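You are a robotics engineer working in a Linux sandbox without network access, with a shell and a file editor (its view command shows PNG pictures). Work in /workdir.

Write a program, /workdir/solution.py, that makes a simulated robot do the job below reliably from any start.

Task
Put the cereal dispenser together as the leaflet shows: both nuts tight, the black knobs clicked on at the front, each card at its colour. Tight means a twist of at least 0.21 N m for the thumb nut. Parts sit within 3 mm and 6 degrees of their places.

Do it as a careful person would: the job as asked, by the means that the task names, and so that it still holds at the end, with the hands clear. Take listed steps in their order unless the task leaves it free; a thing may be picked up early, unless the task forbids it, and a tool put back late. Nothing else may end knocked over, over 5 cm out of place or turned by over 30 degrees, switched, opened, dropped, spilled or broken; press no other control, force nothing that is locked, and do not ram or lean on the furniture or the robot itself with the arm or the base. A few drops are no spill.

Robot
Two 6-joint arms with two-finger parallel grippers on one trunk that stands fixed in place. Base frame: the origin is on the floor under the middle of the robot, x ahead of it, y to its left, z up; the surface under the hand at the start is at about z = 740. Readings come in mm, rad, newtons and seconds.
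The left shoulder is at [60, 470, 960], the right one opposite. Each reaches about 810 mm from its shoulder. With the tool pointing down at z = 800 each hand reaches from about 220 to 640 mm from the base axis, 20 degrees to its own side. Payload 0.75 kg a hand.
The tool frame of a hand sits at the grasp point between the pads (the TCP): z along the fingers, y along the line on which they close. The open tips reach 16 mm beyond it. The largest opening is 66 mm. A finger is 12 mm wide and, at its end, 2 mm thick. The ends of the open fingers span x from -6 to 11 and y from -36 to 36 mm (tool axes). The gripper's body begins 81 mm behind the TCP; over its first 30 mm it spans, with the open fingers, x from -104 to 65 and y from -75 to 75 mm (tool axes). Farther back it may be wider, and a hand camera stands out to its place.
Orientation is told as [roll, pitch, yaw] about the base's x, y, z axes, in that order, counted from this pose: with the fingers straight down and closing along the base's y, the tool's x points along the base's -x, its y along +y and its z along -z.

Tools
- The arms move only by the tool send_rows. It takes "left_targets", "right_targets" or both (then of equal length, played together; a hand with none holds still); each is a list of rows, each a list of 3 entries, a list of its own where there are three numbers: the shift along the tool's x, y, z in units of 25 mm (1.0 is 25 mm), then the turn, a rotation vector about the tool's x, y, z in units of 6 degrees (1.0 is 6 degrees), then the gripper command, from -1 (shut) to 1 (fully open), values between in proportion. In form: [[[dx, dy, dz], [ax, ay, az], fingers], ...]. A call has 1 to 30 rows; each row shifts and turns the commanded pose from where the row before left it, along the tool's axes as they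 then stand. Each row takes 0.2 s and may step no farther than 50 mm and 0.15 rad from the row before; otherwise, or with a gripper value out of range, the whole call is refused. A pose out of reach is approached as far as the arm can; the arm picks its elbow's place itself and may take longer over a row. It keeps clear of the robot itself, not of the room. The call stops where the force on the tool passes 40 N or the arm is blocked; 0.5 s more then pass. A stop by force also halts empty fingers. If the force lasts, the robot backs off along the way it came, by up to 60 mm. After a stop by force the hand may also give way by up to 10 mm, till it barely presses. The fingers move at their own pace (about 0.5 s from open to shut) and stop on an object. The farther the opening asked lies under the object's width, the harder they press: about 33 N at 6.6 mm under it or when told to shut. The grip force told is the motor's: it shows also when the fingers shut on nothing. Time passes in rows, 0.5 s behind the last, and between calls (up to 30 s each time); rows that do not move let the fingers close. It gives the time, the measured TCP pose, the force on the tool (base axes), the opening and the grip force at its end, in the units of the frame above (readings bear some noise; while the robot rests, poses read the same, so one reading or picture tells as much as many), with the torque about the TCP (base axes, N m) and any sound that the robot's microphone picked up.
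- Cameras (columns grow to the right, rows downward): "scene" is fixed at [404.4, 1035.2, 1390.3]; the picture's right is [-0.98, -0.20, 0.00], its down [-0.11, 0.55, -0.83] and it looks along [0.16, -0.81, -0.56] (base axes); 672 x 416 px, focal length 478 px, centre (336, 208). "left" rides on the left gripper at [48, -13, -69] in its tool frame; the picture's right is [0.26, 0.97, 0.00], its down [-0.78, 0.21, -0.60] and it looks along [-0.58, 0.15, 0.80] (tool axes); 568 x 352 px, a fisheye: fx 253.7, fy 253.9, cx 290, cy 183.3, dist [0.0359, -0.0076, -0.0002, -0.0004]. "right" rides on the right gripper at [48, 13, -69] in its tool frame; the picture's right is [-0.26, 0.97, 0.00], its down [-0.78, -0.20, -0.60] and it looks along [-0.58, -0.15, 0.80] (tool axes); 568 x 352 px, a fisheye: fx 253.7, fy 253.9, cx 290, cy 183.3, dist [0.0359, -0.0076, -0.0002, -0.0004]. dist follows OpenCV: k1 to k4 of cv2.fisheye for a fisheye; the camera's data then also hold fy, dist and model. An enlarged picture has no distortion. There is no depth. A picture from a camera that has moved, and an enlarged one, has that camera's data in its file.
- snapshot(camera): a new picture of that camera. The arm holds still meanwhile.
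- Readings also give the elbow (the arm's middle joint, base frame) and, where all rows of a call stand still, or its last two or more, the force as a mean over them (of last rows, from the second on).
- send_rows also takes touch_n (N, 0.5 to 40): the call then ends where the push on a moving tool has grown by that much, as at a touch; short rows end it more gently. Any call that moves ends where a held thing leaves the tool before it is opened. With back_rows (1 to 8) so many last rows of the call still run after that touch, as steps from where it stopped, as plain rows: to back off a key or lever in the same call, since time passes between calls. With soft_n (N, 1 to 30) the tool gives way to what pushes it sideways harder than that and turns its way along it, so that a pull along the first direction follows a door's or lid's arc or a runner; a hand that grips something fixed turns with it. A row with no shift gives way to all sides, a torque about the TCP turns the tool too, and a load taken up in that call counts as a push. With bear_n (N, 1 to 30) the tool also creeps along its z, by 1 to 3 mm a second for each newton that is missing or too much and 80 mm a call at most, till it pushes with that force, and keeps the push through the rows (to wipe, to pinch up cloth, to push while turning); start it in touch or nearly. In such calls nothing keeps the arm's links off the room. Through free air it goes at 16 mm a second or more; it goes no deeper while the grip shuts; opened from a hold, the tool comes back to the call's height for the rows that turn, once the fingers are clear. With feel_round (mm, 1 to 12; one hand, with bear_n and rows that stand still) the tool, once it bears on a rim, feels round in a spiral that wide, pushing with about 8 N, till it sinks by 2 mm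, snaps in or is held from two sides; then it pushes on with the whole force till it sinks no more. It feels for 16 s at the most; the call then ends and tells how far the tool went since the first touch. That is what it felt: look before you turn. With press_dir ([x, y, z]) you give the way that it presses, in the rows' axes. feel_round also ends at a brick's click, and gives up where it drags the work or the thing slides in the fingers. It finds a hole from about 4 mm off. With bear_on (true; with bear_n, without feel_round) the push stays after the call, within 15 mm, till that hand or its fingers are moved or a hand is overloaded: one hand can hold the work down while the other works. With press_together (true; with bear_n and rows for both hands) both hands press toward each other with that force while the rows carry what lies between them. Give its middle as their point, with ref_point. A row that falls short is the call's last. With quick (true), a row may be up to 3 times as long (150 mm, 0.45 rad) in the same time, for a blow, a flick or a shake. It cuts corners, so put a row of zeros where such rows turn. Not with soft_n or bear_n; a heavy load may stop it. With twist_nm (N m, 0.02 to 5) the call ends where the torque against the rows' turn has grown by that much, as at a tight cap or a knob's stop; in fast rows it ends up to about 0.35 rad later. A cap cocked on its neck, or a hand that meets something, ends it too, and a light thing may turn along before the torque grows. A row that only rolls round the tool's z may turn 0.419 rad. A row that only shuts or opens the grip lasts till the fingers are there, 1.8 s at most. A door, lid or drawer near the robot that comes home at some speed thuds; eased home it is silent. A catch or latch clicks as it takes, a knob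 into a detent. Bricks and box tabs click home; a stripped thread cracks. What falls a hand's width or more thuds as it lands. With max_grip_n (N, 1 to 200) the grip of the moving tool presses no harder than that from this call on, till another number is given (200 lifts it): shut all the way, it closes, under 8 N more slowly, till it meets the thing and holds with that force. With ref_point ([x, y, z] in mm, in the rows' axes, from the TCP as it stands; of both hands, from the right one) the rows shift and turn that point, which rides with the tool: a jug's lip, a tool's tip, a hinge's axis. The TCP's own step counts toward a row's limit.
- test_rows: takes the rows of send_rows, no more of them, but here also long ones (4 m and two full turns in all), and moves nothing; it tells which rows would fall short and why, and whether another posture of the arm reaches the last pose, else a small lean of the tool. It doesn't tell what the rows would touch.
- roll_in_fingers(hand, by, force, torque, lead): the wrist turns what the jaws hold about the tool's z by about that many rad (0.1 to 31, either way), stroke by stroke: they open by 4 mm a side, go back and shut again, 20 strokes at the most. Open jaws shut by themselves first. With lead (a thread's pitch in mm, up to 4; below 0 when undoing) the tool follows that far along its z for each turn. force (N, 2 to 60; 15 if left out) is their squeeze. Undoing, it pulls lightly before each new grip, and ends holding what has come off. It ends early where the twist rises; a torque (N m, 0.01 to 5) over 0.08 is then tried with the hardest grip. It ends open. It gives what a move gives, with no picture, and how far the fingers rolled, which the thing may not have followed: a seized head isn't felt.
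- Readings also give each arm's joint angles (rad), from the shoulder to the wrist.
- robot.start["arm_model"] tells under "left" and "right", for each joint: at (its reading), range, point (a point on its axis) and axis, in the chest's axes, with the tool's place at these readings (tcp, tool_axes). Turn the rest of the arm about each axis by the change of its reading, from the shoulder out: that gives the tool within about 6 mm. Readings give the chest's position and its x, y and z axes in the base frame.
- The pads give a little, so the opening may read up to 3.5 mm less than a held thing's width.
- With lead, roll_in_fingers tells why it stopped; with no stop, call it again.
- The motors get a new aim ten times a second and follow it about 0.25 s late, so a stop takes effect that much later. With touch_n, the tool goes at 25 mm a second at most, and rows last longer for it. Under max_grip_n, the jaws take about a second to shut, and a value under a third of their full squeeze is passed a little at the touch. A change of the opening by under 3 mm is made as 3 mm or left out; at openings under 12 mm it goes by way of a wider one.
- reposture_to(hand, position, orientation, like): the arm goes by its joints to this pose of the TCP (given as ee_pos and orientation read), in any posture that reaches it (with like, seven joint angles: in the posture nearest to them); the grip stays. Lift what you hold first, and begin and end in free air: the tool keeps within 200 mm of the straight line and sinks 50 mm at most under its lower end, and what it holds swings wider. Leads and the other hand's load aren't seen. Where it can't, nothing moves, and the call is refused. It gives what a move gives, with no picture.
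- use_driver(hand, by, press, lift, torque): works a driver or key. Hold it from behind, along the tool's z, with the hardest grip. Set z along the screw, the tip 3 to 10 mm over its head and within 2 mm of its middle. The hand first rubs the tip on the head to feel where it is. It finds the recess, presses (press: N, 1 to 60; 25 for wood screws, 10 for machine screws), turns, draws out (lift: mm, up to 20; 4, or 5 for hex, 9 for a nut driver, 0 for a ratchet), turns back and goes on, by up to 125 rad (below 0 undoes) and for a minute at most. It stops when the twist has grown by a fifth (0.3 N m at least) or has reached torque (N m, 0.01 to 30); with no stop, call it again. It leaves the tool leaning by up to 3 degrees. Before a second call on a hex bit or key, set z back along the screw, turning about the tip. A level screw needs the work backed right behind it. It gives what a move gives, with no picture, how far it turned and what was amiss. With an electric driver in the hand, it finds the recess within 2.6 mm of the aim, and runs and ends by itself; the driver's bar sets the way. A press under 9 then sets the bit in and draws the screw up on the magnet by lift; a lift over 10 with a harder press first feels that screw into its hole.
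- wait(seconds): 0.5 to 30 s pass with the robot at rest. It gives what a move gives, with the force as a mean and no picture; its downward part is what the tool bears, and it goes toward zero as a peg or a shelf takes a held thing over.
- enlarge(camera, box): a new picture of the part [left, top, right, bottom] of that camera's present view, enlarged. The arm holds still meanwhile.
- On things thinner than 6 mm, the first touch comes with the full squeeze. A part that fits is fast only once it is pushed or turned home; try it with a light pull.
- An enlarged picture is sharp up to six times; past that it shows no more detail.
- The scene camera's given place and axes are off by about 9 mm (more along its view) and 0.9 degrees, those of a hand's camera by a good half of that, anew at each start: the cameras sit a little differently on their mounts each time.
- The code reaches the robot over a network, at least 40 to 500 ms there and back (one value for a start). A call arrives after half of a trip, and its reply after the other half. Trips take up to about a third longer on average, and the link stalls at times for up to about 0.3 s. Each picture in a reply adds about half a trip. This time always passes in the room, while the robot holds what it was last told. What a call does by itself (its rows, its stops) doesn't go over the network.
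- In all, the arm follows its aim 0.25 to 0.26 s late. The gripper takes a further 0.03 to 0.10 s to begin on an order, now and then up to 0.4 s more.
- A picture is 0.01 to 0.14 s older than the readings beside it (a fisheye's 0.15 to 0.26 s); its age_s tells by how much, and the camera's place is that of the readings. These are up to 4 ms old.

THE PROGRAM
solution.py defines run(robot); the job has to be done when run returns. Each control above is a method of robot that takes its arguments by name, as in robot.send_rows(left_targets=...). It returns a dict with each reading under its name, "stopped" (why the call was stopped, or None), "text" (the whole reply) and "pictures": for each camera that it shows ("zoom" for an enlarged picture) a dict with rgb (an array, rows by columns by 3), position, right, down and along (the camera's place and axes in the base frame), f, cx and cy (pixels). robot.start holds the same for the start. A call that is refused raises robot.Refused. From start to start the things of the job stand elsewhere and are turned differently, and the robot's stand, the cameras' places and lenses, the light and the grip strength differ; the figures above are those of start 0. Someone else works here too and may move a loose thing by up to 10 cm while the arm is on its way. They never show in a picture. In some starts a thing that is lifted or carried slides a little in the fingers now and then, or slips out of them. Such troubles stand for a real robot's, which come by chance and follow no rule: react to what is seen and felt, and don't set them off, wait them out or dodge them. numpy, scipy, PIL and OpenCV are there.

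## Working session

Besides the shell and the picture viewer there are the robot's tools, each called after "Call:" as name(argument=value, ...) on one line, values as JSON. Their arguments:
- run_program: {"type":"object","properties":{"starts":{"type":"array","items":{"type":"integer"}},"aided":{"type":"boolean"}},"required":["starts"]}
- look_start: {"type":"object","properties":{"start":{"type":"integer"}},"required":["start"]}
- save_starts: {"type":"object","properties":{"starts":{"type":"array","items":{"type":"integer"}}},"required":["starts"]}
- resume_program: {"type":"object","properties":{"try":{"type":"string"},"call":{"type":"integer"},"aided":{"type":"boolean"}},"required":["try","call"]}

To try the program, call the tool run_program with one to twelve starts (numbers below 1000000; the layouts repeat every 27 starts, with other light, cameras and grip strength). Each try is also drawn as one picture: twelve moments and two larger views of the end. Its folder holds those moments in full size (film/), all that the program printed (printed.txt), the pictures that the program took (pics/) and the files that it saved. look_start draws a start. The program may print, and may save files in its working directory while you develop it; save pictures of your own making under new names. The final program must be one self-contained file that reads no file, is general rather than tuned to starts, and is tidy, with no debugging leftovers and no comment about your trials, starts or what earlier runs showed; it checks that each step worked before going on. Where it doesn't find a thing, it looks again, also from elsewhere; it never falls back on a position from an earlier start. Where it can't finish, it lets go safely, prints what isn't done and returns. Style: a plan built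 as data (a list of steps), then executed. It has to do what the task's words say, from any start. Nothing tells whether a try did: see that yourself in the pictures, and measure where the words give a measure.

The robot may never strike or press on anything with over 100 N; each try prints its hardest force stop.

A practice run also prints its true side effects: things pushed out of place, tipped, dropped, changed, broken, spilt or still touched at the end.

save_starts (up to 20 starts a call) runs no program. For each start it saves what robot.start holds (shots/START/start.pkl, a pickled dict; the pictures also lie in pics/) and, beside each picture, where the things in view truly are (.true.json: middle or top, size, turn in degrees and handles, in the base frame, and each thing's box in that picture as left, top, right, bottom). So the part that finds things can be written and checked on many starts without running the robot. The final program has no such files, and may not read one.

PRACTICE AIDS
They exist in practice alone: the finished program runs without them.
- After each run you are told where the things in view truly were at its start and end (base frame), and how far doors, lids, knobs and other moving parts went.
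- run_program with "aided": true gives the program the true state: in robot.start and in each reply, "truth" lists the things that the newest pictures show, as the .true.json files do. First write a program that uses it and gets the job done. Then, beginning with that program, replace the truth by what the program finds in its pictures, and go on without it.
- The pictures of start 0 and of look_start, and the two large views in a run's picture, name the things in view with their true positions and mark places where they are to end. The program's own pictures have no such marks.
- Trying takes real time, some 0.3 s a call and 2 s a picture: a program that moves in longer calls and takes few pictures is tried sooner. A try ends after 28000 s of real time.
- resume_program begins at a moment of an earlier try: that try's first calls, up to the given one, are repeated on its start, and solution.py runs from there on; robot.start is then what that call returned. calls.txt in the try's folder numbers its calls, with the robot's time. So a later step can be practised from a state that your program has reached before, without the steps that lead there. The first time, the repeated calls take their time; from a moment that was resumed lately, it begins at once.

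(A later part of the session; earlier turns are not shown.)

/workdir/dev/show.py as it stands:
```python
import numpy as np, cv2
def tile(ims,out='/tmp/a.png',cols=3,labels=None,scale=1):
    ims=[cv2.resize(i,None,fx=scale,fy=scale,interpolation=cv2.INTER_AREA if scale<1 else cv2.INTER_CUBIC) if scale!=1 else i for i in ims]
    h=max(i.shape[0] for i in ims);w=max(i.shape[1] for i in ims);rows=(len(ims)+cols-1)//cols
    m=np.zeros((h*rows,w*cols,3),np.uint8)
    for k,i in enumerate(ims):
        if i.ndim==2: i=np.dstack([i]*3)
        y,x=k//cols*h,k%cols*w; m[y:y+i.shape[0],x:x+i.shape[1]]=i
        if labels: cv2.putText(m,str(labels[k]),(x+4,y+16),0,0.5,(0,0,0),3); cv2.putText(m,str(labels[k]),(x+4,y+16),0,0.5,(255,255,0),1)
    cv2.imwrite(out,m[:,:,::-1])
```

```bash
cd /workdir && cat src/l_nuts.py src/m_knobs.py dev/stub.py dev/harness.py
```

```text
# ------------------------------------------------------------------------------------------------
# Screwing a thumb nut down, stroke by stroke, and measuring the twist that it ends with.
# ------------------------------------------------------------------------------------------------

STROKE = 7 * math.pi / 8        # how far the wrist rolls either way from its middle
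FREE_RUN = 2 * math.pi * THREAD / PITCH - 1.6       # how far a nut is sure to turn before it meets the bridge
TWIST = 0.28        # N m, beyond the wrist's own friction


def round_nut(nut, yaw):
    """The tool's pose with the nut between the pads."""
    R = nut.parent.T[:3, :3] @ aimed(yaw - yaw_of(nut.parent.T))
    return pose(apply(nut.T, (0, 0, 10)) - R @ CENTRED, R)


def take_hold(w, arm, nut):
    """With the open fingers round the nut, wind the wrist back, centre it anew and grip."""
    arm.jog(np.zeros(6), learn=False)
    arm.roll(-STROKE - arm.sign * arm.aim[5], 0.41)
    w.loosen(nut.parent, ON_TABLE[0], 0.4 * ON_TABLE[1])
    if max(observe(w, [nut.parent, *w.of(BRIDGE), nut], nut.middle, 45, [arm, None])[0][1:]) < 0.35:
        raise Trouble("the nut was not seen on its stud")
    T = round_nut(nut, yaw_of(arm.T @ pose(R=DOWN)))
    miss = twist_of(inv(T) @ arm.T, CENTRED)
    if norm(miss[:2]) > 1 or abs(miss[2]) > 1.5 or norm(miss[3:5]) > 1.3 * DEG:
        arm.poise(T, CENTRED, 5, tolerance=0.6, tries=4)
        arm.lower(arm.T[2, 3] - T[2, 3])
    if not 24 < arm.grip(0) < 30:
        raise Trouble("the fingers missed the nut")
    arm.lower(0.6)
    note("hold nut", (twist_of(inv(T) @ arm.T, CENTRED) * [1, 1, 1, 57, 57, 57]).round(1), arm.width, arm.squeeze, "turned", round(nut.turned, 2))  #dbg


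def stroke(arm, nut, felt):
    """Turn the nut on till the stroke ends, it is tight or the fingers slip. Gives the most twist that it took.

    Near the end it goes in small steps, and the torques felt after them are added to the list."""
    start, twist, biting = arm.T, 0.0, 0
    while (left := STROKE - arm.sign * arm.aim[5]) > 0.05:
        before, step = arm.q[5], min(left, max(0.07, FREE_RUN - nut.turned))
        stopped = arm.roll(step, 0.3, **({"twist_nm": 0.22} if step > 0.3 else {}))
        turn = min(arm.sign * (arm.q[5] - before), FREE_RUN + 1.6 - nut.turned)
        nut.turned, nut.local = nut.turned + turn, nut.local @ pose((0, 0, -PITCH * turn / 2 / math.pi))
        if step < 0.1:
            felt.append(-arm.torque @ arm.T[:3, 2])
            twist = max(twist, felt[-1] - np.clip(np.median(felt[:9]), 0.05, 0.16))
            biting += twist > 0.1
        note("twist", round(step, 2), round(nut.turned, 2), round(-arm.torque @ arm.T[:3, 2], 2), round(twist, 2), arm.width, (twist_of(inv(start) @ arm.T, CENTRED)[:3]).round(1), level=2)  #dbg
        if stopped or twist >= TWIST or biting > 9 or norm((arm.T - start)[:2, 3]) > 3.5 or arm.width < 24:
            break
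    return twist


def tighten(w, nut):
    """Screw down a nut that sits on its stud. Gives the twist that it was left with."""
    arm = w.nearer(nut.middle)
    poses = [shifted(round_nut(nut, yaw), 30 * UP) for yaw in ALL_ROUND]
    reached = [(q, T) for T in poses if (q := arm.solve(T, SPARE)) is not None]
    if not reached:
        raise Trouble("the nut is out of reach")
    make_room(w, arm, [q for q, _ in reached[::2]])
    T = min(reached, key=lambda way: abs(arm.sign * way[0][5] + 2.4))[1]
    travel(w, arm, T, 44)
    w.loosen(nut.parent, ON_TABLE[0], 0.4 * ON_TABLE[1])
    observe(w, [nut.parent, *w.of(BRIDGE), nut], nut.middle, 70, [arm, None])
    slide(arm, shifted(round_nut(nut, yaw_of(T @ pose(R=DOWN))), 4 * UP), 50)
    twist, felt = 0.0, []
    for _ in range(12):
        take_hold(w, arm, nut)
        twist = max(twist, stroke(arm, nut, felt))
        arm.grip(44)
        note("stroke", round(twist, 2), round(nut.turned, 2))  #dbg
        if twist >= TWIST:
            break
    slide(arm, shifted(arm.T, 35 * UP), 70, learn=False)
    w.loosen(nut.parent, 2 * ON_TABLE[0], ON_TABLE[1])
    if twist < TWIST - 0.04:
        raise Trouble("the nut is not tight")
    return twist
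# ------------------------------------------------------------------------------------------------
# Clicking a knob on: one hand slips it onto the shaft, the other holds against the shaft's far end.
# ------------------------------------------------------------------------------------------------

STIFFNESS = np.array([160, 600, 450, 150, 200, 60]) * 1e3       # of the joints, in N mm per rad
SHAFT = 81.0


def slip_on(w, arm, seat, cameras):
    """Bring the knob up to spots ever farther round the shaft's end, till it slips on."""
    knob, heard = arm.held, arm.snaps
    for k, spot in enumerate(spots(12, 0.8)):
        if k % 3 == 0:
            line_up(w, arm, seat, cameras, seat.depth + 9)
        T = holding_at(knob, seat, seat.depth + 4, spot)
        slide(arm, T, 25)
        arm.settle(T, 0.6, knob.local[:3, 3], 3)
        note("before", spot, (offset(knob, seat) * [1, 1, 1, 57, 57, 57]).round(2))  #dbg
        out = push_in(arm, seat, spot, 4)
        if arm.snaps > heard or (out < 6 and check_fit(w, arm, seat, cameras)[2] < 7):
            return
        draw_off(arm, seat)
    raise Trouble("the knob didn't go onto its shaft")


def draw_off(arm, seat):
    slide(arm, holding_at(arm.held, seat, seat.depth + 11, offset(arm.held, seat)[:2]), 40, learn=False)


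def backed_off(T, seat, by):
    """The pose of the propping tool that far from the shaft's end, and drawn back along its fingers."""
    return shifted(T, by * unit(seat.inward - T[:3, 2]))


def propping(room, seat):
    """The easiest pose of the tool at which the shut fingers meet the far end of the knob's shaft, or None."""
    arm, end = room.arm, seat.out(SOCKET - SHAFT)[:3, 3]
    corners, ways = np.vstack(jaws_shape(0).hulls), []
    for swing, tilt, roll in itertools.product((14, 18, 23, 30, 40, 55), (90, 80, 70, 60, 45), ALL_ROUND):
        R = aimed(math.atan2(*seat.inward[1::-1]) + arm.sign * (90 + swing) * DEG, tilt * DEG) @ rz(roll)
        first = corners[np.argmin(corners @ R.T @ seat.inward)]
        T = pose(end - R @ first, R)
        cost = first[2] > 15 and strain(arm, [backed_off(T, seat, back) for back in (18, 0, 30)], room, 0)
        if cost and room.leeway(arm.solve(T), 0) > 35:
            ways.append((cost + 2 * (1 + R[:, 2] @ seat.inward), T))
    return cheapest(ways)[0][1] if ways else None


def clear_behind(w, seat):
    """Set aside what would keep a hand from the far end of the knob's shaft."""
    arm, near = w.nearer(seat.T[:3, 3]), loose_near(w, w.of(STAND)[0], 250)[:5]
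    for group in (group for count in range(3) for group in itertools.combinations(near, count)):
        T = propping(Room(w, arm, gone=group, alone=True), seat)
        if T is not None:
            for thing in group:
                empty_hands(w)
                set_aside(w, thing, [circle(apply(T, (0, 0, -100)), 190)[:, :2]])
            return


def prop(w, arm, seat):
    """Set the shut fingers against the far end of the shaft."""
    T = propping(Room(w, arm), seat)
    if T is None:
        raise Trouble("no hand gets behind the wheel")
    local = inv(seat.T) @ T
    arm.grip(0)
    move(arm, route(w, arm, arm.solve(backed_off(seat.T @ local, seat, 30)), 0, 30), 220)
    observe(w, [*w.of(STAND), seat.base], seat.base.middle, 70, [arm, None])
    slide(arm, backed_off(seat.T @ local, seat, 12), 40)
    near = seat.out(-7) @ local
    if arm.solve(near) is not None:
        slide(arm, near, 30)
        arm.settle(near, 1.0, tries=2)
    slide(arm, seat.T @ local, 25, learn=False)


def press_together(w, pushes):
    """Press with both hands, each its own way, harder and harder till a snap is heard. Tells whether one was."""
    starts, heard = {arm: arm.q for arm in pushes}, sum(arm.snaps for arm in pushes)
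    yielding = {arm: arm.slopes(apply(arm.T, PAD))[:3, :6].T @ way / STIFFNESS for arm, way in pushes.items()}

    def slack():
        return {arm: arm.q + arm.lead(arm.q, np.zeros(6)) for arm in pushes}

    def send(aims, count):
        reply = w.robot.send_rows(**{f"{arm.side}_targets": arm.rows(np.linspace(arm.aim, aim, count + 1)[1:], arm.opening)
                                     for arm, aim in aims.items()})
        for arm in pushes:
            arm.read(reply)
            arm.way, arm.goal = np.zeros(6), arm.q
            if reply["stopped"]:
                arm.lose_aim()
        return reply["stopped"]

    aims = slack()
    for _ in range(13):
        aims = {arm: aims[arm] + 3 * yielding[arm] + 0.6 * (starts[arm] - arm.q) * (np.arange(6) > 0) for arm in pushes}
        stopped = send(aims, 2)
        note("press", *[f"{arm.side} aim {(1000 * (arm.aim - arm.q)).round()} dx {(arm.T - arm.tool(starts[arm]))[:3, 3].round(1)} F {arm.force}" for arm in pushes], level=2)  #dbg
        if stopped or sum(arm.snaps for arm in pushes) > heard:
            break
    note("pressed", _, stopped)  #dbg
    send(slack(), 6)
    return sum(arm.snaps for arm in pushes) > heard


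def press_home(w, arm, seat):
    """Have the other hand hold against the shaft while the knob is pressed on."""
    helper = w.other(arm)
    prop(w, helper, seat)
    clicked = any(press_together(w, {arm: seat.inward, helper: -seat.inward}) for _ in range(3))
    slide(helper, backed_off(helper.T, seat, 25), 50, learn=False)
    if not clicked:
        raise Trouble("the knob didn't click")


def click_on(w, arm, seat):
    """Click the knob in the hand onto its shaft, and leave the wheel in the middle of its chute."""
    knob, cameras, heard = arm.held, bring_over(w, arm, seat), arm.snaps
    try:
        slip_on(w, arm, seat, cameras)
        if arm.snaps == heard:
            press_home(w, arm, seat)
    except Trouble:
        if arm.snaps == heard:
            draw_off(arm, seat)
            raise
    with contextlib.suppress(Trouble):
        check_fit(w, arm, seat, cameras)
        arm.settle(holding_at(knob, seat, 0), 0.8, knob.local[:3, 3], 2)
        note("centred", (offset(knob, seat) * [1, 1, 1, 57, 57, 57]).round(2))  #dbg
    let_go(w, arm, seat)
    confirm(w, arm, knob, cameras)
import sys
sys.path.insert(0,'/workdir/dev')
from harness import *
def run(robot):
    drive(robot)
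from lib import *
import lib,io,traceback
class Counter:
    def __init__(s,robot,n0=0): s._r=robot; s.start=robot.start; s.Refused=robot.Refused; s.n=n0; s.t=0; s.truth=None
    def __getattr__(s,k):
        f=getattr(s._r,k)
        def g(**kw):
            r=f(**kw); s.n+=1; s.t=r.get('time',s.t)
            if r.get('truth'): s.truth=r['truth']
            if 'out of reach' in r['text']: note('SHORT',[l for l in r['text'].split('\n') if 'out of reach' in l])
            if r.get('stopped') or k=='roll_in_fingers' or 'ound' in r['text'].split('\n')[0]: note('CALL',k,r.get('stopped'),'|',' '.join(l for l in r['text'].split('\n') if not l.startswith(('left_','right_','chest','time')))[:300])
            if r.get('heard'): note('SOUND',k,repr(r['heard']))
            return r
        return g
KINDS={k:v for k,v in vars(lib).items() if isinstance(v,Kind)}
class P(pickle.Pickler):
    def persistent_id(s,o):
        if isinstance(o,Counter): return 'robot'
        if isinstance(o,Kind): return next((k for k,v in KINDS.items() if v is o),None)
def save(w,name):
    P(open(name,'wb')).dump((w,w.robot.start))
def restore(name,robot):
    class U(pickle.Unpickler):
        def persistent_load(s,i): return robot if i=='robot' else KINDS[i]
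    w,start=U(open(name,'rb')).load(); robot.start=start
    return w
def begin(robot,resume=None,n0=0):
    c=Counter(robot,n0); lib.DEV['robot']=c; lib.DEV['log']=open('log.txt','w',buffering=1)
    if resume: return restore(resume,c)
    c.start={k:v for k,v in robot.start.items()}
    return World(c)
import re
def brief(w): return ' '.join(f'{t.kind.name[:3]}{np.r_[t.T[:3,3]-[0,0,740],yaw_of(t.T)/DEG].round().astype(int).tolist()}'.replace(' ','') for t in w.things)
def drive(robot,upto=None,frm=None,after=None):
    """frm=(run, index of the last step done)"""
    start=re.search(r'start(\d+)',os.getcwd()).group(1); first=0
    if frm:
        f=glob.glob(f'/workdir/runs/{frm[0]:03d}_start{start}*/state_{frm[1]}_*.pkl')[0]; first=frm[1]+1
        w=begin(robot,f,int(f.rsplit('_',1)[1][:-4]))
    else: w=begin(robot)
    try:
        for k,step in list(enumerate(lib.PLAN))[first:upto]:
            note('STEP',k,step.name)
            if not perform(w,step): note('FAILED',k,step.name); break
            save(w,f'state_{k}_{w.robot.n}.pkl')
            if k<2: note(brief(w))
        else:
            if after: after(w)
    except Exception: note('ERROR',traceback.format_exc())
    note('END',brief(w))
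    if w.robot.truth: final(w)
    return w
def _case(w,things,views):
    for v in views:
        a=v.camera.parent
        if a and v.fisheye:
            d=apart(v.told,a.reading@w.mounts[a.side])
            if d[0]>.4: note('CREEP',a.side,round(d[0],2),round(d[1]*57,2),v.picture.get('age_s'))
    if not os.path.exists('/workdir/dev/KEEP'): return
    V=[(dict(v.picture,rgb=cv2.imencode('.jpg',v.rgb,[cv2.IMWRITE_JPEG_QUALITY,98,cv2.IMWRITE_JPEG_SAMPLING_FACTOR,cv2.IMWRITE_JPEG_SAMPLING_FACTOR_444])[1]),v.camera.parent) for v in views]
    P(open(f'case_{w.robot.n:04d}.pkl','wb')).dump((w,things,V))
lib.DEV['case']=_case
def case(f):
    class U(pickle.Unpickler):
        def persistent_load(s,i): return None if i=='robot' else KINDS[i]
    w,things,V=U(open(f,'rb')).load()
    return w,things,[w.view(dict(p,rgb=cv2.imdecode(p['rgb'],1)),a) for p,a in V]
_send=Arm.send
def _logged(s,rows,**o):
    q0=s.q; aim=s.aim; r=_send(s,rows,**o)
    pickle.dump(dict(n=s.robot.n,side=s.side,rows=len(rows),q0=q0,q=s.q,aim=aim,goal=s.goal,way=s.way.copy(),edges=s.edges.copy(),force=s.force,torque=s.reply[s.side+'_torque'],held=s.held and s.held.kind.name,by=[f.name for f in traceback.extract_stack()[-6:-1]],stopped=r,o=o),open('moves.pkl','ab'))
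    return r
Arm.send=_logged
def moves(d):
    f=open(f'/workdir/runs/{d}/moves.pkl','rb'); out=[]
    while True:
        try: out.append(pickle.load(f))
        except EOFError: return out
F=np.array([1,1,1,57,57,57])
def retry(w,fn):
    out=[]
    assert perform(w,Step('x',lambda w:out.append(fn())))
    return out[0]
def state(robot,run,k):
    start=re.search(r'start(\d+)',os.getcwd()).group(1)
    f=glob.glob(f'/workdir/runs/{run:03d}_start{start}*/state_{k}_*.pkl')[0]
    return begin(robot,f,int(f.rsplit('_',1)[1][:-4]))
def truth(w,*names): note('truth',*[(t['name'],t['centre'],t['yaw'],t['tilt'],t['foot_top_z']) for t in w.robot.truth or [] if any(n in t['name'] for n in names)])

def final(w):
    T=[]
    for cam in ('left','right','scene'):
        w.robot.snapshot(camera=cam); T+=[t for t in w.robot.truth if not any(t['name']==u['name'] and t['centre']==u['centre'] for u in T)]
    for box in ([250,150,450,300],):
        w.robot.enlarge(camera='scene',box=box); T+=[t for t in w.robot.truth if not any(t['name']==u['name'] and t['centre']==u['centre'] for u in T)]
    st=next(t for t in T if 'stand' in t['name']); R=rz(st['yaw']*DEG)
    note('FINAL',*[f"{t['name'].split()[-1]}{((np.array(t['centre'])-[*st['centre'][:2],740])@R).round().astype(int).tolist()}{int((t['yaw']-st['yaw']+45)%90-45)}/{t['tilt']}".replace(' ','') for t in sorted(T,key=lambda t:t['name']) if t is not st])
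```

```bash
cd /workdir && cat src/d_vision.py src/b_shapes.py
```

```text
# ------------------------------------------------------------------------------------------------
# Vision: find shapes on the table, and fit their edges to pictures.
# ------------------------------------------------------------------------------------------------


class View:
    """A picture with its camera's pose T. Blinds are (shape, pose in the camera's frame)."""

    def __init__(self, picture, camera=None):
        self.picture, self.camera, self.blinds = picture, camera, []
        self.q = self.stray = None
        self.rgb = np.ascontiguousarray(picture["rgb"])
        self.height, self.width = self.rgb.shape[:2]
        u, _, v = np.linalg.svd(np.array([picture[k] for k in ("right", "down", "along")]).T)
        self.told = pose(picture["position"], u @ v)
        self.T = self.told if camera is None else camera.T
        self.f, self.fisheye = float(picture["f"]), picture.get("model") == "fisheye"
        self.levels = {}

    def tones(self, level=0):
        """The picture on a scale that lifts dark tones, smoothed for steps of 2 ** level pixels."""
        if level not in self.levels:
            if level == 0:
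                self.levels[0] = cv2.GaussianBlur(np.log(self.rgb.astype(np.float32) + 22), (0, 0), 0.7)
            else:
                self.levels[level] = cv2.GaussianBlur(self.tones(), (0, 0), 0.5 * 2 ** level)
        return self.levels[level]

    def project(self, points):
        c = (np.asarray(points, float) - self.T[:3, 3]) @ self.T[:3, :3]
        p = self.picture
        if self.fisheye:
            r = np.hypot(c[..., 0], c[..., 1]) + 1e-9
            t = np.arctan2(r, c[..., 2])
            k = p["dist"]
            s = t * (1 + t * t * (k[0] + t * t * (k[1] + t * t * (k[2] + t * t * k[3])))) / r
            s = np.where(t < 1.06, s, 1e3)
            return np.stack([p["f"] * s * c[..., 0] + p["cx"], p["fy"] * s * c[..., 1] + p["cy"]], -1) - PIXEL
        z = np.maximum(c[..., 2], 1e-3)
        return np.stack([self.f * c[..., 0] / z + p["cx"], self.f * c[..., 1] / z + p["cy"]], -1)

    def inside(self, uv, border=3):
        return ((uv[..., 0] > border) & (uv[..., 0] < self.width - 1 - border)
                & (uv[..., 1] > border) & (uv[..., 1] < self.height - 1 - border))

    def sees(self, points, own=(), others=()):
        """Which points are in the picture and not hidden by these (shape, pose) pairs."""
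        seen = self.inside(self.project(points))
        blinds = [(shape, self.T @ T, 1.5) for shape, T in self.blinds]
        for shape, T, margin in [(*o, -0.35) for o in own] + blinds + [(*o, 0.8) for o in others]:
            if seen.any() and not shape.clear:
                back = inv(T)
                seen[seen] = ~shape.hides(apply(back, self.T[:3, 3]), apply(back, points[seen]), margin)
        return seen

    def read(self, image, uv):
        flat = np.clip(uv, -1e4, 1e4).reshape(-1, uv.shape[-2], 2).astype(np.float32)
        got = cv2.remap(image, flat, None, cv2.INTER_LINEAR, borderMode=cv2.BORDER_REPLICATE)
        return got.reshape(uv.shape[:-1] + image.shape[2:])

    def colour(self, points, own, others):
        """The median colour at those of a body's points that can be seen, or None."""
        points = points[self.sees(points, [own], others)]
        return np.median(self.read(self.rgb, self.project(points)), 0) if len(points) > 2 else None

    def edge_points(self, bodies, others, most):
        """Points spread evenly over the visible edges, with the edges' directions."""
        eye = self.T[:3, 3]
        ends = np.concatenate([apply(T, shape.segments(apply(inv(T), eye))) for shape, T in bodies])
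        steps = np.linspace(0, 1, 9)[None, :, None]
        fine = ends[:, :1] + (ends[:, 1:] - ends[:, :1]) * steps
        uv = self.project(fine)
        pixels = np.minimum(norm(np.diff(uv, axis=1), axis=2), 300)
        pixels *= self.inside(uv[:, 1:], -60) | self.inside(uv[:, :-1], -60)
        total = np.cumsum(pixels.ravel())
        if total[-1] < 30:
            return np.zeros((0, 3)), np.zeros((0, 3))
        marks = np.arange(1.5, total[-1], max(3.0, total[-1] / most))
        piece = np.searchsorted(total, marks)
        share = 1 - (total[piece] - marks) / pixels.ravel()[piece]
        edge = piece // 8
        way = ends[edge, 1] - ends[edge, 0]
        points = ends[edge, 0] + way * ((piece % 8 + share) / 8)[:, None]
        seen = self.sees(points, bodies, others)
        return points[seen], (way / norm(way, axis=1, keepdims=True))[seen]

    def gauge(self, points, ways, pivot):
        """Pixels, edge normals, and how far each point moves along its normal with a twist."""
        uv = self.project(points)
        slope = np.stack([self.project(points + 0.05 * e) - uv for e in np.eye(3)], 2) / 0.05
        tangent = np.einsum("nij,nj->ni", slope, ways)
        tangent /= norm(tangent, axis=1, keepdims=True) + 1e-9
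        normal = tangent[:, ::-1] * [1, -1]
        pull = np.clip(np.einsum("ni,nij->nj", normal, slope), -60, 60)
        return uv, normal, np.c_[pull, np.cross(points - pivot, pull)]

    def crossings(self, uv, normal, reach, level, keep=5):
        """The strongest picture edges along each normal: their offsets (pixels) and strengths."""
        step = 2 ** level
        k = np.arange(-reach - 2, reach + 3) * step
        tangent = normal[:, ::-1] * [-1, 1]
        line = uv[:, None] + k[None, :, None] * normal[:, None]
        rows = [self.read(self.tones(level), line + s * step * tangent[:, None]) for s in (-2, -1, 0, 1, 2)]
        mean = sum(rows) / 5
        across = norm(mean[:, 2:] - mean[:, :-2], axis=2)
        lengthwise = norm(rows[4] + rows[3] - rows[1] - rows[0], axis=2)[:, 1:-1] / 3
        a, b, c = across[:, :-2], across[:, 1:-1], across[:, 2:]
        backdrop = cv2.blur(across, (11, 1))[:, 1:-1]
        power = np.maximum(0, np.minimum(b - 1.6 * lengthwise[:, 1:-1], 2 * (b - 0.8 * backdrop)) - 0.004)
        strength = power / (power + 0.03) * ((b > a) & (b >= c) & self.inside(line[:, 2:-2], 1))
        offset = k[2:-2] + step * np.clip((a - c) / (2 * (a - 2 * b + c) - 1e-9), -0.5, 0.5)
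        best = np.argsort(-strength, axis=1)[:, :keep]
        return np.take_along_axis(offset, best, 1), np.take_along_axis(strength, best, 1)


PIXEL = 0.5


@dataclass
class Fit:
    move: np.ndarray        # the rigid motion that lays the bodies onto the pictures
    info: np.ndarray        # what the pictures alone tell about a twist about the pivot
    twist: np.ndarray       # the twist that the pictures alone ask for, times info
    match: float            # mean strength of the picture edges right under the model's edges
    count: int              # how many edge points were looked at
    firm: float = 0.0       # the match of those edges that fix the worst matched direction


def fit(views, bodies, pivot, cov, others=(), most=700, starts=24):
    """Move the bodies (shape, pose) as one, within the covariance, onto the pictures' edges."""
    rng = np.random.default_rng(1)
    values, vectors = np.linalg.eigh(cov)
    root = vectors * np.sqrt(np.maximum(values, 1e-12))
    z = np.zeros(6)
    scale = 1.0
    for stage in range(4):
        move = motion(root @ z, pivot)
        placed = [(shape, move @ T) for shape, T in bodies]
        parts = []
        for view in views:
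            points, ways = view.edge_points(placed, others, most if stage else most * 2 // 3)
            if len(points) < 6:
                continue
            uv, normal, J = view.gauge(points, ways, apply(move, pivot))
            doubt = scale * float(np.percentile(norm(J @ root, axis=1), 70))
            wanted = 2.8 * doubt + 3 if stage < 2 else 5
            level = int(np.clip(math.ceil(math.log2(wanted / 30)), 0, 3))
            offset, strength = view.crossings(uv, normal, int(min(40, wanted / 2 ** level + 2)), level)
            blur = np.hypot(0.8 * 2 ** level, 0.22 * norm(J[:, :3], axis=1))
            parts.append((J, offset, strength, blur, np.full(len(J), doubt)))
        if not parts:
            return Fit(np.eye(4), np.zeros((6, 6)), np.zeros(6), 0.0, 0)
        J, offset, strength, blur, doubt = (np.concatenate(p) for p in zip(*parts))
        G = J @ root
        share = min(0.25, 60 / len(J))

        def assign(steps, width):
            miss = (offset - (steps @ G.T)[..., None]).astype(np.float32)
            return miss, strength * np.exp(-0.5 * (miss / width[:, None].astype(np.float32)) ** 2)

        def worth(steps, width):
            return share * assign(steps, width)[1].max(2).sum(1) - 0.25 * ((steps + z) ** 2).sum(1)

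        steps = np.zeros((1, 6))
        widths = [1.6 * blur, blur, blur, blur]
        if stage < 2:
            wide = np.maximum(0.3 * doubt, 1.5 * blur)
            trials = rng.normal(size=(12 * starts, 6)) * scale * rng.uniform(0.4, 1.3, (12 * starts, 1))
            steps = np.vstack([steps, trials[np.argsort(-worth(trials, wide))[:starts >> stage]]])
            widths = [wide ** (1 - t) * blur ** t for t in (0, 0, 0.2, 0.4, 0.6, 0.8, 1, 1)]
        for width in widths:
            miss, near = assign(steps, width)
            near = near ** 2
            total = near.sum(2)
            pull = (near * miss).sum(2) / (total + 1e-9)
            weight = share * total / (total + 0.05) / width ** 2
            H = np.einsum("mn,ni,nj->mij", weight, G, G, optimize=True) + np.eye(6)
            steps = steps + 1.3 * np.linalg.solve(H, ((weight * pull) @ G - steps - z)[..., None])[..., 0]
        best = steps[np.argmax(worth(steps, blur))]
        z = z + best
        scale *= 0.35
    info = (J.T * weight[0]) @ J
    twist = root @ z
    under = assign(best[None], blur)[1].max(2)[0]
    shares = np.square(J[:, :3] / (norm(J[:, :3], axis=1, keepdims=True) + 1e-9) @ bodies[0][1][:3, :3]).T
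    firm = ((shares @ under + 4 * under.mean()) / (shares.sum(1) + 4)).min()
    return Fit(motion(twist, pivot), info, info @ twist + np.linalg.pinv(root.T) @ z, float(under.mean()), len(J), float(firm))


class Floor:
    """The edges that some views show on level planes over a window (x0, x1, y0, y1) of the table."""

    def __init__(self, views, window, cell=2.0, others=()):
        self.views, self.cell, self.others, self.fields = views, cell, others, {}
        self.xs, self.ys = np.arange(window[0], window[1], cell), np.arange(window[2], window[3], cell)

    def field(self, z):
        """Edge strength times the cosine and sine of twice the direction, z over the table."""
        if z in self.fields:
            return self.fields[z]
        size = len(self.xs), len(self.ys)
        xs, ys = (v[0] + self.cell * (1.5 + 4 * np.arange(-(-len(v) // 4))) for v in (self.xs, self.ys))
        grid = np.stack([*np.meshgrid(xs, ys), np.full((len(ys), len(xs)), TABLE + z)], -1)
        total, weights = np.zeros((size[1], size[0], 2), np.float32), np.full(size[::-1], 0.25, np.float32)

        def fine(coarse):
            return cv2.resize(coarse.astype(np.float32), None, fx=4, fy=4)[:size[1], :size[0]]

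        for view in self.views:
            seen = view.sees(grid.reshape(-1, 3), others=self.others).reshape(grid.shape[:2])
            seen = cv2.erode(seen.astype(np.uint8), np.ones((3, 3), np.uint8))
            if seen.sum() < 4:
                continue
            rays = grid - view.T[:3, 3]
            pixels = self.cell * view.f * np.abs(rays[..., 2]) ** 0.5 / norm(rays, axis=2) ** 1.5
            level = int(np.clip(round(math.log2(np.median(pixels[seen > 0]))), 0, 2))
            image = view.read(view.tones(level), fine(view.project(grid)))
            gx, gy = cv2.Sobel(image, cv2.CV_32F, 1, 0, scale=0.25), cv2.Sobel(image, cv2.CV_32F, 0, 1, scale=0.25)
            a, b = (cv2.transform(m, np.ones((1, 3), np.float32)) for m in (gx * gx - gy * gy, 2 * gx * gy))
            square = cv2.magnitude(a, b) + 1e-9
            power = np.maximum(0, np.sqrt(square) - 0.9 * cv2.blur(np.sqrt(square), (7, 7)) - 0.002)
            weight = fine(seen * np.minimum(1, pixels) ** 2)
            total += cv2.merge([a, b]) * (weight * power / (power + 0.02) / square)[..., None]
            weights += weight
        self.fields[z] = cv2.split(cv2.GaussianBlur(total / weights[..., None], (0, 0), 0.9))
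        return self.fields[z]

    def search(self, kind, count):
        """The likeliest upright poses of such a thing on the table, best first, with their scores."""
        ends = np.array(kind.shape.outline, float)
        reach = norm(ends[..., :2], axis=2).max()
        pad = int(reach / self.cell) + 2
        length = norm(ends[:, 1] - ends[:, 0], axis=1)
        marks = (np.arange(72) + 0.5) * length.sum() / 72
        edge = np.searchsorted(np.cumsum(length), marks)
        way = (ends[edge, 1] - ends[edge, 0]) / length[edge, None]
        points = ends[edge, 1] - way * (np.cumsum(length)[edge] - marks)[:, None]
        heights = 3 * (points[:, 2] / 3).round()
        fields = {z: [np.pad(part, pad) for part in self.field(z)] for z in np.unique(heights)}
        rows, columns = len(self.ys), len(self.xs)
        best, best_yaw = np.full((rows, columns), -1e9, np.float32), np.zeros((rows, columns), np.float32)
        first, span = (-110 * DEG, 40 * DEG) if kind is LEAFLET else (0, kind.period)
        turns = max(1, math.ceil(span * reach / (2.6 * self.cell)))
        for yaw in first + np.arange(turns) * span / turns:
            total = np.zeros((rows, columns), np.float32)
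            cells = np.rint(points @ rz(yaw).T / self.cell).astype(int) + pad
            phase = 2 * (np.arctan2(way[:, 1], way[:, 0]) + yaw) + math.pi
            for (i, j, _), z, a in zip(cells, heights, phase):
                for part, factor in zip(fields[z], (math.cos(a), math.sin(a))):
                    cv2.scaleAdd(part[j:j + rows, i:i + columns], factor, total, total)
            best_yaw[total > best] = yaw
            best = np.maximum(best, total)
        found = []
        for _ in range(count):
            j, i = np.unravel_index(np.argmax(best), best.shape)
            found.append((float(best[j, i]) / len(points), on_table(self.xs[i], self.ys[j], float(best_yaw[j, i]))))
            cv2.circle(best, (int(i), int(j)), int(np.clip(0.4 * reach, 16, 60) / self.cell), -1e9, -1)
        return found
# ------------------------------------------------------------------------------------------------
# Shapes: the edges that a camera sees, and convex solids for hiding and for clearance.
# ------------------------------------------------------------------------------------------------


def rect(hx, hy, z, x=0.0, y=0.0):
    return np.array([[x + hx, y + hy, z], [x - hx, y + hy, z], [x - hx, y - hy, z], [x + hx, y - hy, z]], float)


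def circle(centre, r, axis=UP, n=24):
    u = unit(np.cross(axis, [0.0, 1.0, 0.0] if abs(axis[1]) < 0.9 else [1.0, 0.0, 0.0]))
    v = np.cross(axis, u)
    a = np.arange(n)[:, None] * 2 * math.pi / n
    return np.asarray(centre, float) + r * (np.cos(a) * u + np.sin(a) * v)


class Shape:
    def __init__(self, clear=False):
        self.clear = clear
        self.edges, self.rods, self.hulls = [], [], []
        self.outline = []       # the level edges that it is searched by
        self.marks = []         # the edges that tell which way round it stands

    def line(self, a, b):
        self.edges.append((a, b))

    def loop(self, points, outline=False):
        sides = list(zip(points, np.roll(points, -1, 0)))
        self.edges += sides
        if outline:
            self.outline += sides

    def ring(self, centre, r, axis=UP, outline=False):
        self.loop(circle(centre, r * 1.006, axis), outline)

    def solid(self, *point_sets):
        self.hulls.append(np.vstack(point_sets))

    def block(self, x0, x1, y0, y1, z0, z1):
        self.solid(list(itertools.product((x0, x1), (y0, y1), (z0, z1))))

    def sides(self, low, high):
        self.edges += list(zip(low, high))

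    def rod(self, a, b, r):
        a, b = np.array(a, float), np.array(b, float)
        self.rods.append((a, b, r))
        self.solid(circle(a, r, unit(b - a), 10), circle(b, r, unit(b - a), 10))

    def frame(self, hx, hy, holes, z0, z1, y=0.0):
        """A plate with a row of holes (x, half length, y, half width) through it."""
        ends = [-hx] + [e for h in holes for e in (h[0] - h[1], h[0] + h[1])] + [hx]
        for x0, x1 in zip(ends[::2], ends[1::2]):
            self.block(x0, x1, y - hy, y + hy, z0, z1)
        self.block(-hx, hx, y - hy, holes[0][2] - holes[0][3], z0, z1)
        self.block(-hx, hx, holes[0][2] + holes[0][3], y + hy, z0, z1)

    def segments(self, eye):
        """All edges as (n, 2, 3), with the outlines of the rods as seen from the eye."""
        found = list(self.edges)
        for a, b, r in self.rods:
            axis = unit(b - a)
            out = eye - a - axis * ((eye - a) @ axis)
            c = min(0.999, r / (norm(out) + 1e-9))
            for s in (-1, 1):
                offset = r * (c * unit(out) + s * math.sqrt(1 - c * c) * np.cross(axis, unit(out)))
                found.append((a + offset, b + offset))
        return np.array(found, float).reshape(-1, 2, 3)

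    def planes(self):
        """(solids, faces, 4): a point is inside a solid where all of n . x + d are negative."""
        faces = [np.unique(ConvexHull(h).equations.round(4), axis=0) for h in self.hulls]
        most = max(len(f) for f in faces)
        return np.array([np.vstack([f] + [f[:1]] * (most - len(f))) for f in faces], np.float32)

    def bounds(self):
        corners = np.vstack(self.hulls or self.edges)
        return corners.min(0), corners.max(0)

    def middle(self):
        return sum(self.bounds) / 2

    def radius(self):
        return norm(self.bounds[1] - self.middle)

    def hides(self, eye, points, margin):
        """Which points lie behind or in a solid that is grown by the margin."""
        planes = self.planes
        rays = points - eye
        length = norm(rays, axis=1)
        along = np.clip(rays @ (self.middle - eye) / length ** 2, 0, 1)
        near = norm(eye + rays * along[:, None] - self.middle, axis=1) < self.radius + abs(margin)
        hidden = np.zeros(len(points), bool)
        if near.any():
            start = (planes[..., :3] @ eye + planes[..., 3] - margin).astype(np.float32)[..., None]
            rate = planes[..., :3] @ rays[near].T.astype(np.float32) + np.float32(1e-9)
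            cross = -start / rate
            enter = np.where(rate < 0, cross, 0).max(1)
            leave = np.where(rate > 0, cross, 1).min(1)
            hidden[near] = ((enter < leave) & (enter < 1) & (leave > 0)).any(0)
        return hidden

    def distance(self, points):
        """A lower bound of each point's distance from the solids, negative inside."""
        planes = self.planes
        return (planes[..., :3] @ points.T.astype(np.float32) + planes[..., 3:]).max(1).min(0)

    @functools.lru_cache(None)
    def skin(self, spacing):
        """Points spread over the faces of the solids."""
        points = []
        for hull in self.hulls:
            for corners in hull[ConvexHull(hull).simplices]:
                n = math.ceil(norm(corners - np.roll(corners, 1, 0), axis=1).max() / spacing)
                points.append([(i, j, n - i - j) for i in range(n + 1) for j in range(n + 1 - i)] @ corners / n)
        points = np.vstack(points)
        return np.vstack(self.hulls + [points[np.unique((points / spacing).round(), axis=0, return_index=True)[1]]])

    def marks_alone(self):
        alone = Shape()
        alone.edges, alone.hulls = self.marks, self.hulls
        return alone
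```

```bash
cd /workdir && cat src/a_geometry.py dev/fake.py dev/lib.py dev/ed.py
```

```text
import contextlib
import functools
import itertools
import math
from dataclasses import dataclass, replace

import cv2
import numpy as np
from scipy.spatial import ConvexHull
from scipy.spatial.transform import Rotation

cv2.setNumThreads(1)

# ------------------------------------------------------------------------------------------------
# Geometry. Lengths are in mm, angles in rad, poses are 4 x 4 matrices.
# ------------------------------------------------------------------------------------------------

TABLE = 740.0
DEG = math.pi / 180
UP = np.array([0.0, 0.0, 1.0])
norm = np.linalg.norm


def rx(a):
    c, s = math.cos(a), math.sin(a)
    return np.array([[1, 0, 0], [0, c, -s], [0, s, c]])


def ry(a):
    c, s = math.cos(a), math.sin(a)
    return np.array([[c, 0, s], [0, 1, 0], [-s, 0, c]])


def rz(a):
    c, s = math.cos(a), math.sin(a)
    return np.array([[c, -s, 0], [s, c, 0], [0, 0, 1]])


def rot(vector):
    return cv2.Rodrigues(np.asarray(vector, float))[0]


def rotvec(R):
    return Rotation.from_matrix(R).as_rotvec()


def pose(p=(0, 0, 0), R=None):
    T = np.eye(4)
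    T[:3, 3] = p
    if R is not None:
        T[:3, :3] = R
    return T


def inv(T):
    return pose(-T[:3, :3].T @ T[:3, 3], T[:3, :3].T)


def apply(T, points):
    return np.asarray(points, float) @ T[:3, :3].T + T[:3, 3]


def shifted(T, by):
    return pose(by) @ T


def on_table(x, y, yaw):
    return pose((x, y, TABLE), rz(yaw))


def yaw_of(T):
    return math.atan2(T[1, 0] - T[0, 1], T[0, 0] + T[1, 1])


def wrap(a, period=2 * math.pi):
    return (a + period / 2) % period - period / 2


def unit(v):
    return np.asarray(v, float) / (norm(v) + 1e-12)


def angle_between(a, b):
    return math.acos(min(1.0, max(-1.0, float(unit(a) @ unit(b)))))


def skew(v):
    return np.array([[0, -v[2], v[1]], [v[2], 0, -v[0]], [-v[1], v[0], 0]])


def motion(twist, pivot):
    """The rigid motion that turns by twist[3:] about the pivot and shifts by twist[:3]."""
    R = rot(twist[3:])
    return pose(pivot - R @ pivot + twist[:3], R)


def twist_of(D, pivot):
    return np.r_[apply(D, pivot) - pivot, rotvec(D[:3, :3])]


def carry(T, pivot):
    """The matrix that takes a small twist in the axes of T to one about the pivot."""
    R = T[:3, :3]
    return np.block([[R, skew(T[:3, 3] - pivot) @ R], [np.zeros((3, 3)), R]])


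def spread(T, shift, turn, pivot):
    """Covariance about the pivot for standard deviations (mm, degrees) given in the axes of T."""
    A = carry(T, pivot) * np.r_[np.broadcast_to(shift, 3), np.broadcast_to(turn, 3) * DEG]
    return A @ A.T


def blend(A, B, share):
    D = inv(A) @ B
    return A @ pose(D[:3, 3] * share, rot(rotvec(D[:3, :3]) * share))


def apart(A, B):
    return norm(A[:3, 3] - B[:3, 3]), norm(rotvec(A[:3, :3].T @ B[:3, :3]))


def gap(a, b):
    """How far two convex polygons are apart, at least; negative if they overlap."""
    sides = np.vstack([a - np.roll(a, 1, 0), b - np.roll(b, 1, 0)])
    normals = sides[:, ::-1] * [1, -1] / norm(sides, axis=1, keepdims=True)
    p, q = a @ normals.T, b @ normals.T
    return float(np.maximum(p.min(0) - q.max(0), q.min(0) - p.max(0)).max())
from lib import *
import lib,lay,random
NAMES={'cereal stand':STAND,'crumb pan':PAN,'bridge board':BRIDGE,'cereal chute':CHUTE,'paddle wheel':WHEEL,'cereal hopper':HOPPER,'hopper lid':LID,'thumb nut':NUT,'wheel knob':KNOB}
class R: pass
STAT={}; SEED=int(os.environ.get('SEED',0))
def follow(self,path,speed=220.,opening=None,learn=True,**k):
    STAT['t']=STAT.get('t',0)+.2*len(self.paced(np.array([self.q,*path]),speed))+.7; self.q=np.array(path[-1]); self.aim=self.goal=self.q
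    if opening is not None and not self.held: self.width=self.opening=opening
def grip(self,o,**k):
    self.opening=o; self.width=o or 20; return self.width
lib.Arm.follow=follow; lib.Arm.grip=grip
lib.holding=lambda a,g:True
lib.observe=lambda w,things,*a,**k:([1]*len(things),[])
lib.right_way_round=lambda v,k,T,o:T
lib.steady=lambda *a:None
def _in(w,arm,seat,cameras): slide(arm,holding_at(arm.held,seat,0))
lib.peck=lib.slip_on=_in
def _press(w,pushes):
    for a in pushes: a.snaps+=1
    return True
lib.press_together=_press
def _nut(w,arm,nut): slide(arm,round_nut(nut,yaw_of(arm.T@pose(R=DOWN))))
lib.take_hold=_nut
lib.stroke=lambda *a:1.
lib.print=lambda *a:None
lib.World.put0=lib.World.put
_approach=lib.approach
def approach(w,arm,thing,grip):
    STAT['a']=STAT.get('a',0)+1
    if STAT['a']==w.when and thing.parent is None:
        for _ in range(200):
            d=w.rng.uniform(30,100)*rz(w.rng.uniform(0,7))[:2,0]; T=on_table(*(thing.T[:2,3]+d),yaw_of(thing.T)+w.rng.normal()*.3)
            fp=thing.kind.footprint(T)
            if fp[:,0].min()>225 and all(gap(fp,x.footprint)>5 for x in w.things if x is not thing and x.parent is None):
                w.rest(thing,T,1,1); lib.note('free up','MOVED '+thing.kind.name); raise Moved('moved')
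    _approach(w,arm,thing,grip)
lib.approach=approach
def do(w,step):
    for k in range(3):
        try: return step.action(w,*step.details)
        except Moved: pass
def world(s,seed=0):
    rng=np.random.default_rng(seed+s); r=R(); r.Refused=KeyError; r.start=pickle.load(open(f'/workdir/shots/{s}/start.pkl','rb')); w=World(r)
    for a in w.arms:
        a.nudge(rng.normal(size=24)*ARM_DOUBT*.6); a.q=a.solve(parked(a))
    cards=[]; w.rng=rng; w.when=rng.integers(1,22) if SEED else -1
    for t in lay.layout(s):
        c=t['centre']+rng.normal(size=3)*1.2*(SEED>0); T=on_table(c[0],c[1],(t['yaw']+rng.normal()*.7*(SEED>0))*DEG)
        if t['name']=='name card':
            if all(norm(T[:2,3]-P[:2,3])>20 for P in cards): cards.append(T)
            continue
        k=NAMES[t['name']]
        if all(norm(T[:2,3]-x.T[:2,3])>15 for x in w.of(k)): w.rest(Thing(k),T,1,1)
    T=cards[0].copy(); T[:3,3]=(cards[0][:3,3]+cards[-1][:3,3])/2; w.rest(Thing(FULL_RACK),T,1,1)
    for k in KIT:
        while len(w.of(k))<k.count:
            T=on_table(rng.uniform(380,560),rng.uniform(-380,-150),rng.uniform(0,6))
            if all(gap(k.footprint(T),x.footprint)>15 for x in w.things): w.rest(Thing(k),T,1,1)
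    x=w.of(PAN)[0].T[0,3]+370; y=w.of(BRIDGE)[0].T[1,3]+340
    while True:
        T=on_table(x,y,-math.pi/2)
        if all(gap(LEAFLET.footprint(T),t.footprint)>10 for t in w.things): break
        x+=5
    w.rest(Thing(LEAFLET),T,1,1)
    w.table=surely_table(w); unpack_rack(w)
    return w
def draw(w,label=''):
    im=np.full((280,480,3),255,np.uint8); P=lambda p:np.array([240-p[:,1]*.36,280-(p[:,0]-180)*.36]).T.astype(np.int32)
    for t in w.things: cv2.polylines(im,[P(t.footprint)],True,{STAND:(0,0,0),WHEEL:(255,0,0),CHUTE:(0,160,0),HOPPER:(0,128,255)}.get(t.kind,(160,100,0)),1)
    cv2.polylines(im,[P(w.table)],True,(200,200,200))
    cv2.putText(im,label,(5,20),0,.5,(0,0,0)); return im
if __name__=='__main__':
    lines=[]; verbose=len(sys.argv)==2
    def nt(*a,level=1):
        if a[0] in('ways','aside','drags','drag','free up'): lines.append(a); verbose and print('  ',*a)
    lib.note=nt; ims=[]
    for s in (map(int,sys.argv[1:]) if sys.argv[1:] else range(27)):
        w=world(s,100*SEED); lines.clear(); t0=time.time(); STAT.clear(); res='ok'
        try:
            do(w,PLAN[1]); ims.append(draw(w,str(s)))
            w.cards=dict(zip((-1,1),w.of(CARD)[::1 if SEED%2 else -1]))
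            for step in PLAN[2:]:
                if step.action is not match_cards: res=step.name; do(w,step)
            res='ok'
        except Trouble as e:
            res+=': '+str(e)
            if verbose: raise
        ways=[a for a in lines if a[0]=='ways']
        print(s,res,'| drags',sum(a[0]=='drag' for a in lines),'aside',[a[1]+('' if a[2] else '!') for a in lines if a[0]=='aside'],'free',[a[1] for a in lines if a[0]=='free up'],'| staged',[a[1] for a in ways if a[4] and (not a[3] or a[3][0]>=a[4][0]+.5)],'max',max([a[3][0] for a in ways if a[3]],default=0),round(time.time()-t0),'s cpu',round(STAT.get('t',0)),'s',flush=True)
    if ims: tile(ims,'/tmp/a.png',4)
import os,glob,sys,pickle,time,json
os.environ['OPENBLAS_NUM_THREADS']='1'
for _f in sorted(glob.glob('/workdir/src/[a-z]_*.py')):
    exec(compile(open(_f).read(),_f,'exec'))
from show import tile
np.set_printoptions(precision=2,suppress=True,linewidth=160)
def overlay(view,bodies,others=(),col=(0,255,0),im=None,most=2500,up=1):
    if im is None: im=cv2.resize(view.rgb,None,fx=up,fy=up,interpolation=cv2.INTER_CUBIC) if up>1 else view.rgb.copy()
    p,_=view.edge_points(bodies,others,most)
    if len(p):
        for u in np.rint((view.project(p)+.5)*up-.5).astype(int):
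            if 0<=u[1]<im.shape[0] and 0<=u[0]<im.shape[1]: im[u[1],u[0]]=col
    return im
DEV={'robot':None,'log':None,'t0':time.time(),'pic':0}
def note(*a,level=1):
    r=DEV['robot']; line=(f'[{r.n} {r.t:.0f}s {time.time()-DEV["t0"]:.0f}w] ' if r else '')+('. ' if level>1 else '')+' '.join(map(str,a))
    if DEV['log']: DEV['log'].write(line+'\n')
    elif level<=DEV.get('level',1): print(line)
def view_name(w,v): return (v.camera.parent.side if v.camera.parent else 'scene')+('' if v.fisheye else 'Z')
def dump_views(w,views,name=None):
    if not DEV['log']: return
    ims=[]
    for v in views:
        if v is None: continue
        w.recall(v); im=(255*(v.rgb/255.)**.75).astype(np.uint8)
        for t in w.things: overlay(v,[t.body],w.bodies([t]),(255,0,255) if t.parent in w.arms else (0,255,0),im,most=500)
        ims.append(im if im.shape[1]<700 else cv2.resize(im,(672,416),interpolation=cv2.INTER_AREA))
    if ims: tile(ims,f'v{DEV["robot"].n:04d}_{name or "survey"}.jpg',4 if len(ims)>6 else 3)
def keep_case(w,things,views):
    if DEV.get('case'): DEV['case'](w,things,views)
def sub(f,a,b,n=1):
    f='/workdir/src/'+[x for x in __import__('os').listdir('/workdir/src') if x.startswith(f+'_')][0] if len(f)==1 else f
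    s=open(f).read(); assert a in s,(f,a); open(f,'w').write(s.replace(a,b) if n==0 else s.replace(a,b,n))
def between(f,a,b,new):
    f='/workdir/src/'+[x for x in __import__('os').listdir('/workdir/src') if x.startswith(f+'_')][0] if len(f)==1 else f
    s=open(f).read(); i=s.index(a); j=s.index(b,i) if b else len(s); open(f,'w').write(s[:i]+new+s[j:])
```

```bash
cd /workdir && grep -n "TROUBLE\|STEP\|SOUND\|found again\|candidates\|CALL" runs/037_start83/log.txt | cut -c1-220 | sed -n '30,110p'
```

```text
380:[413 737s 727w] . candidates nut
381:[424 742s 737w] . candidates nut 0.26/0.16@[ 394. -392.]
382:[424 742s 737w] TROUBLE second thumb nut on its stud the nut was not found again
383:[428 750s 740w] . candidates nut 0.14/0.16@[221. 128.]
384:[431 755s 744w] . candidates nut
385:[434 762s 749w] . candidates nut
386:[445 767s 759w] . candidates nut 0.27/0.15@[ 394. -392.]
387:[445 767s 759w] TROUBLE second thumb nut on its stud the nut was not found again
388:[449 775s 762w] . candidates nut 0.15/0.12@[221. 126.]
389:[451 780s 765w] . candidates nut
390:[454 786s 770w] . candidates nut
391:[465 791s 779w] . candidates nut 0.28/0.15@[ 394. -392.] 0.17/0.15@[ 359. -445.]
392:[465 791s 779w] TROUBLE second thumb nut on its stud the nut was not found again
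393:[469 799s 784w] . candidates nut 0.14/0.12@[221. 123.]
394:[471 804s 787w] . candidates nut
395:[474 811s 792w] . candidates nut
396:[485 816s 803w] . candidates nut 0.28/0.15@[ 394. -392.]
397:[485 816s 803w] TROUBLE second thumb nut on its stud the nut was not found again
398:[489 823s 806w] . candidates nut 0.14/0.17@[221. 128.]
399:[492 828s 810w] . candidates nut
400:[495 836s 815w] . candidates nut
401:[506 840s 824w] . candidates nut 0.27/0.15@[ 394. -392.]
402:[506 840s 824w] TROUBLE second thumb nut on its stud the nut was not found again
403:[510 848s 827w] . candidates nut 0.15/0.14@[221. 129.]
404:[513 853s 831w] . candidates nut
405:[516 860s 835w] . candidates nut
406:[527 865s 845w] . candidates nut 0.27/0.14@[ 393. -391.]
407:[527 865s 845w] TROUBLE second thumb nut on its stud the nut was not found again
408:[531 873s 848w] . candidates nut 0.14/0.17@[221. 129.]
409:[533 878s 851w] . candidates nut
410:[536 885s 856w] . candidates nut
411:[547 890s 865w] . candidates nut 0.28/0.15@[ 392. -391.]
412:[547 890s 865w] TROUBLE second thumb nut on its stud the nut was not found again
```

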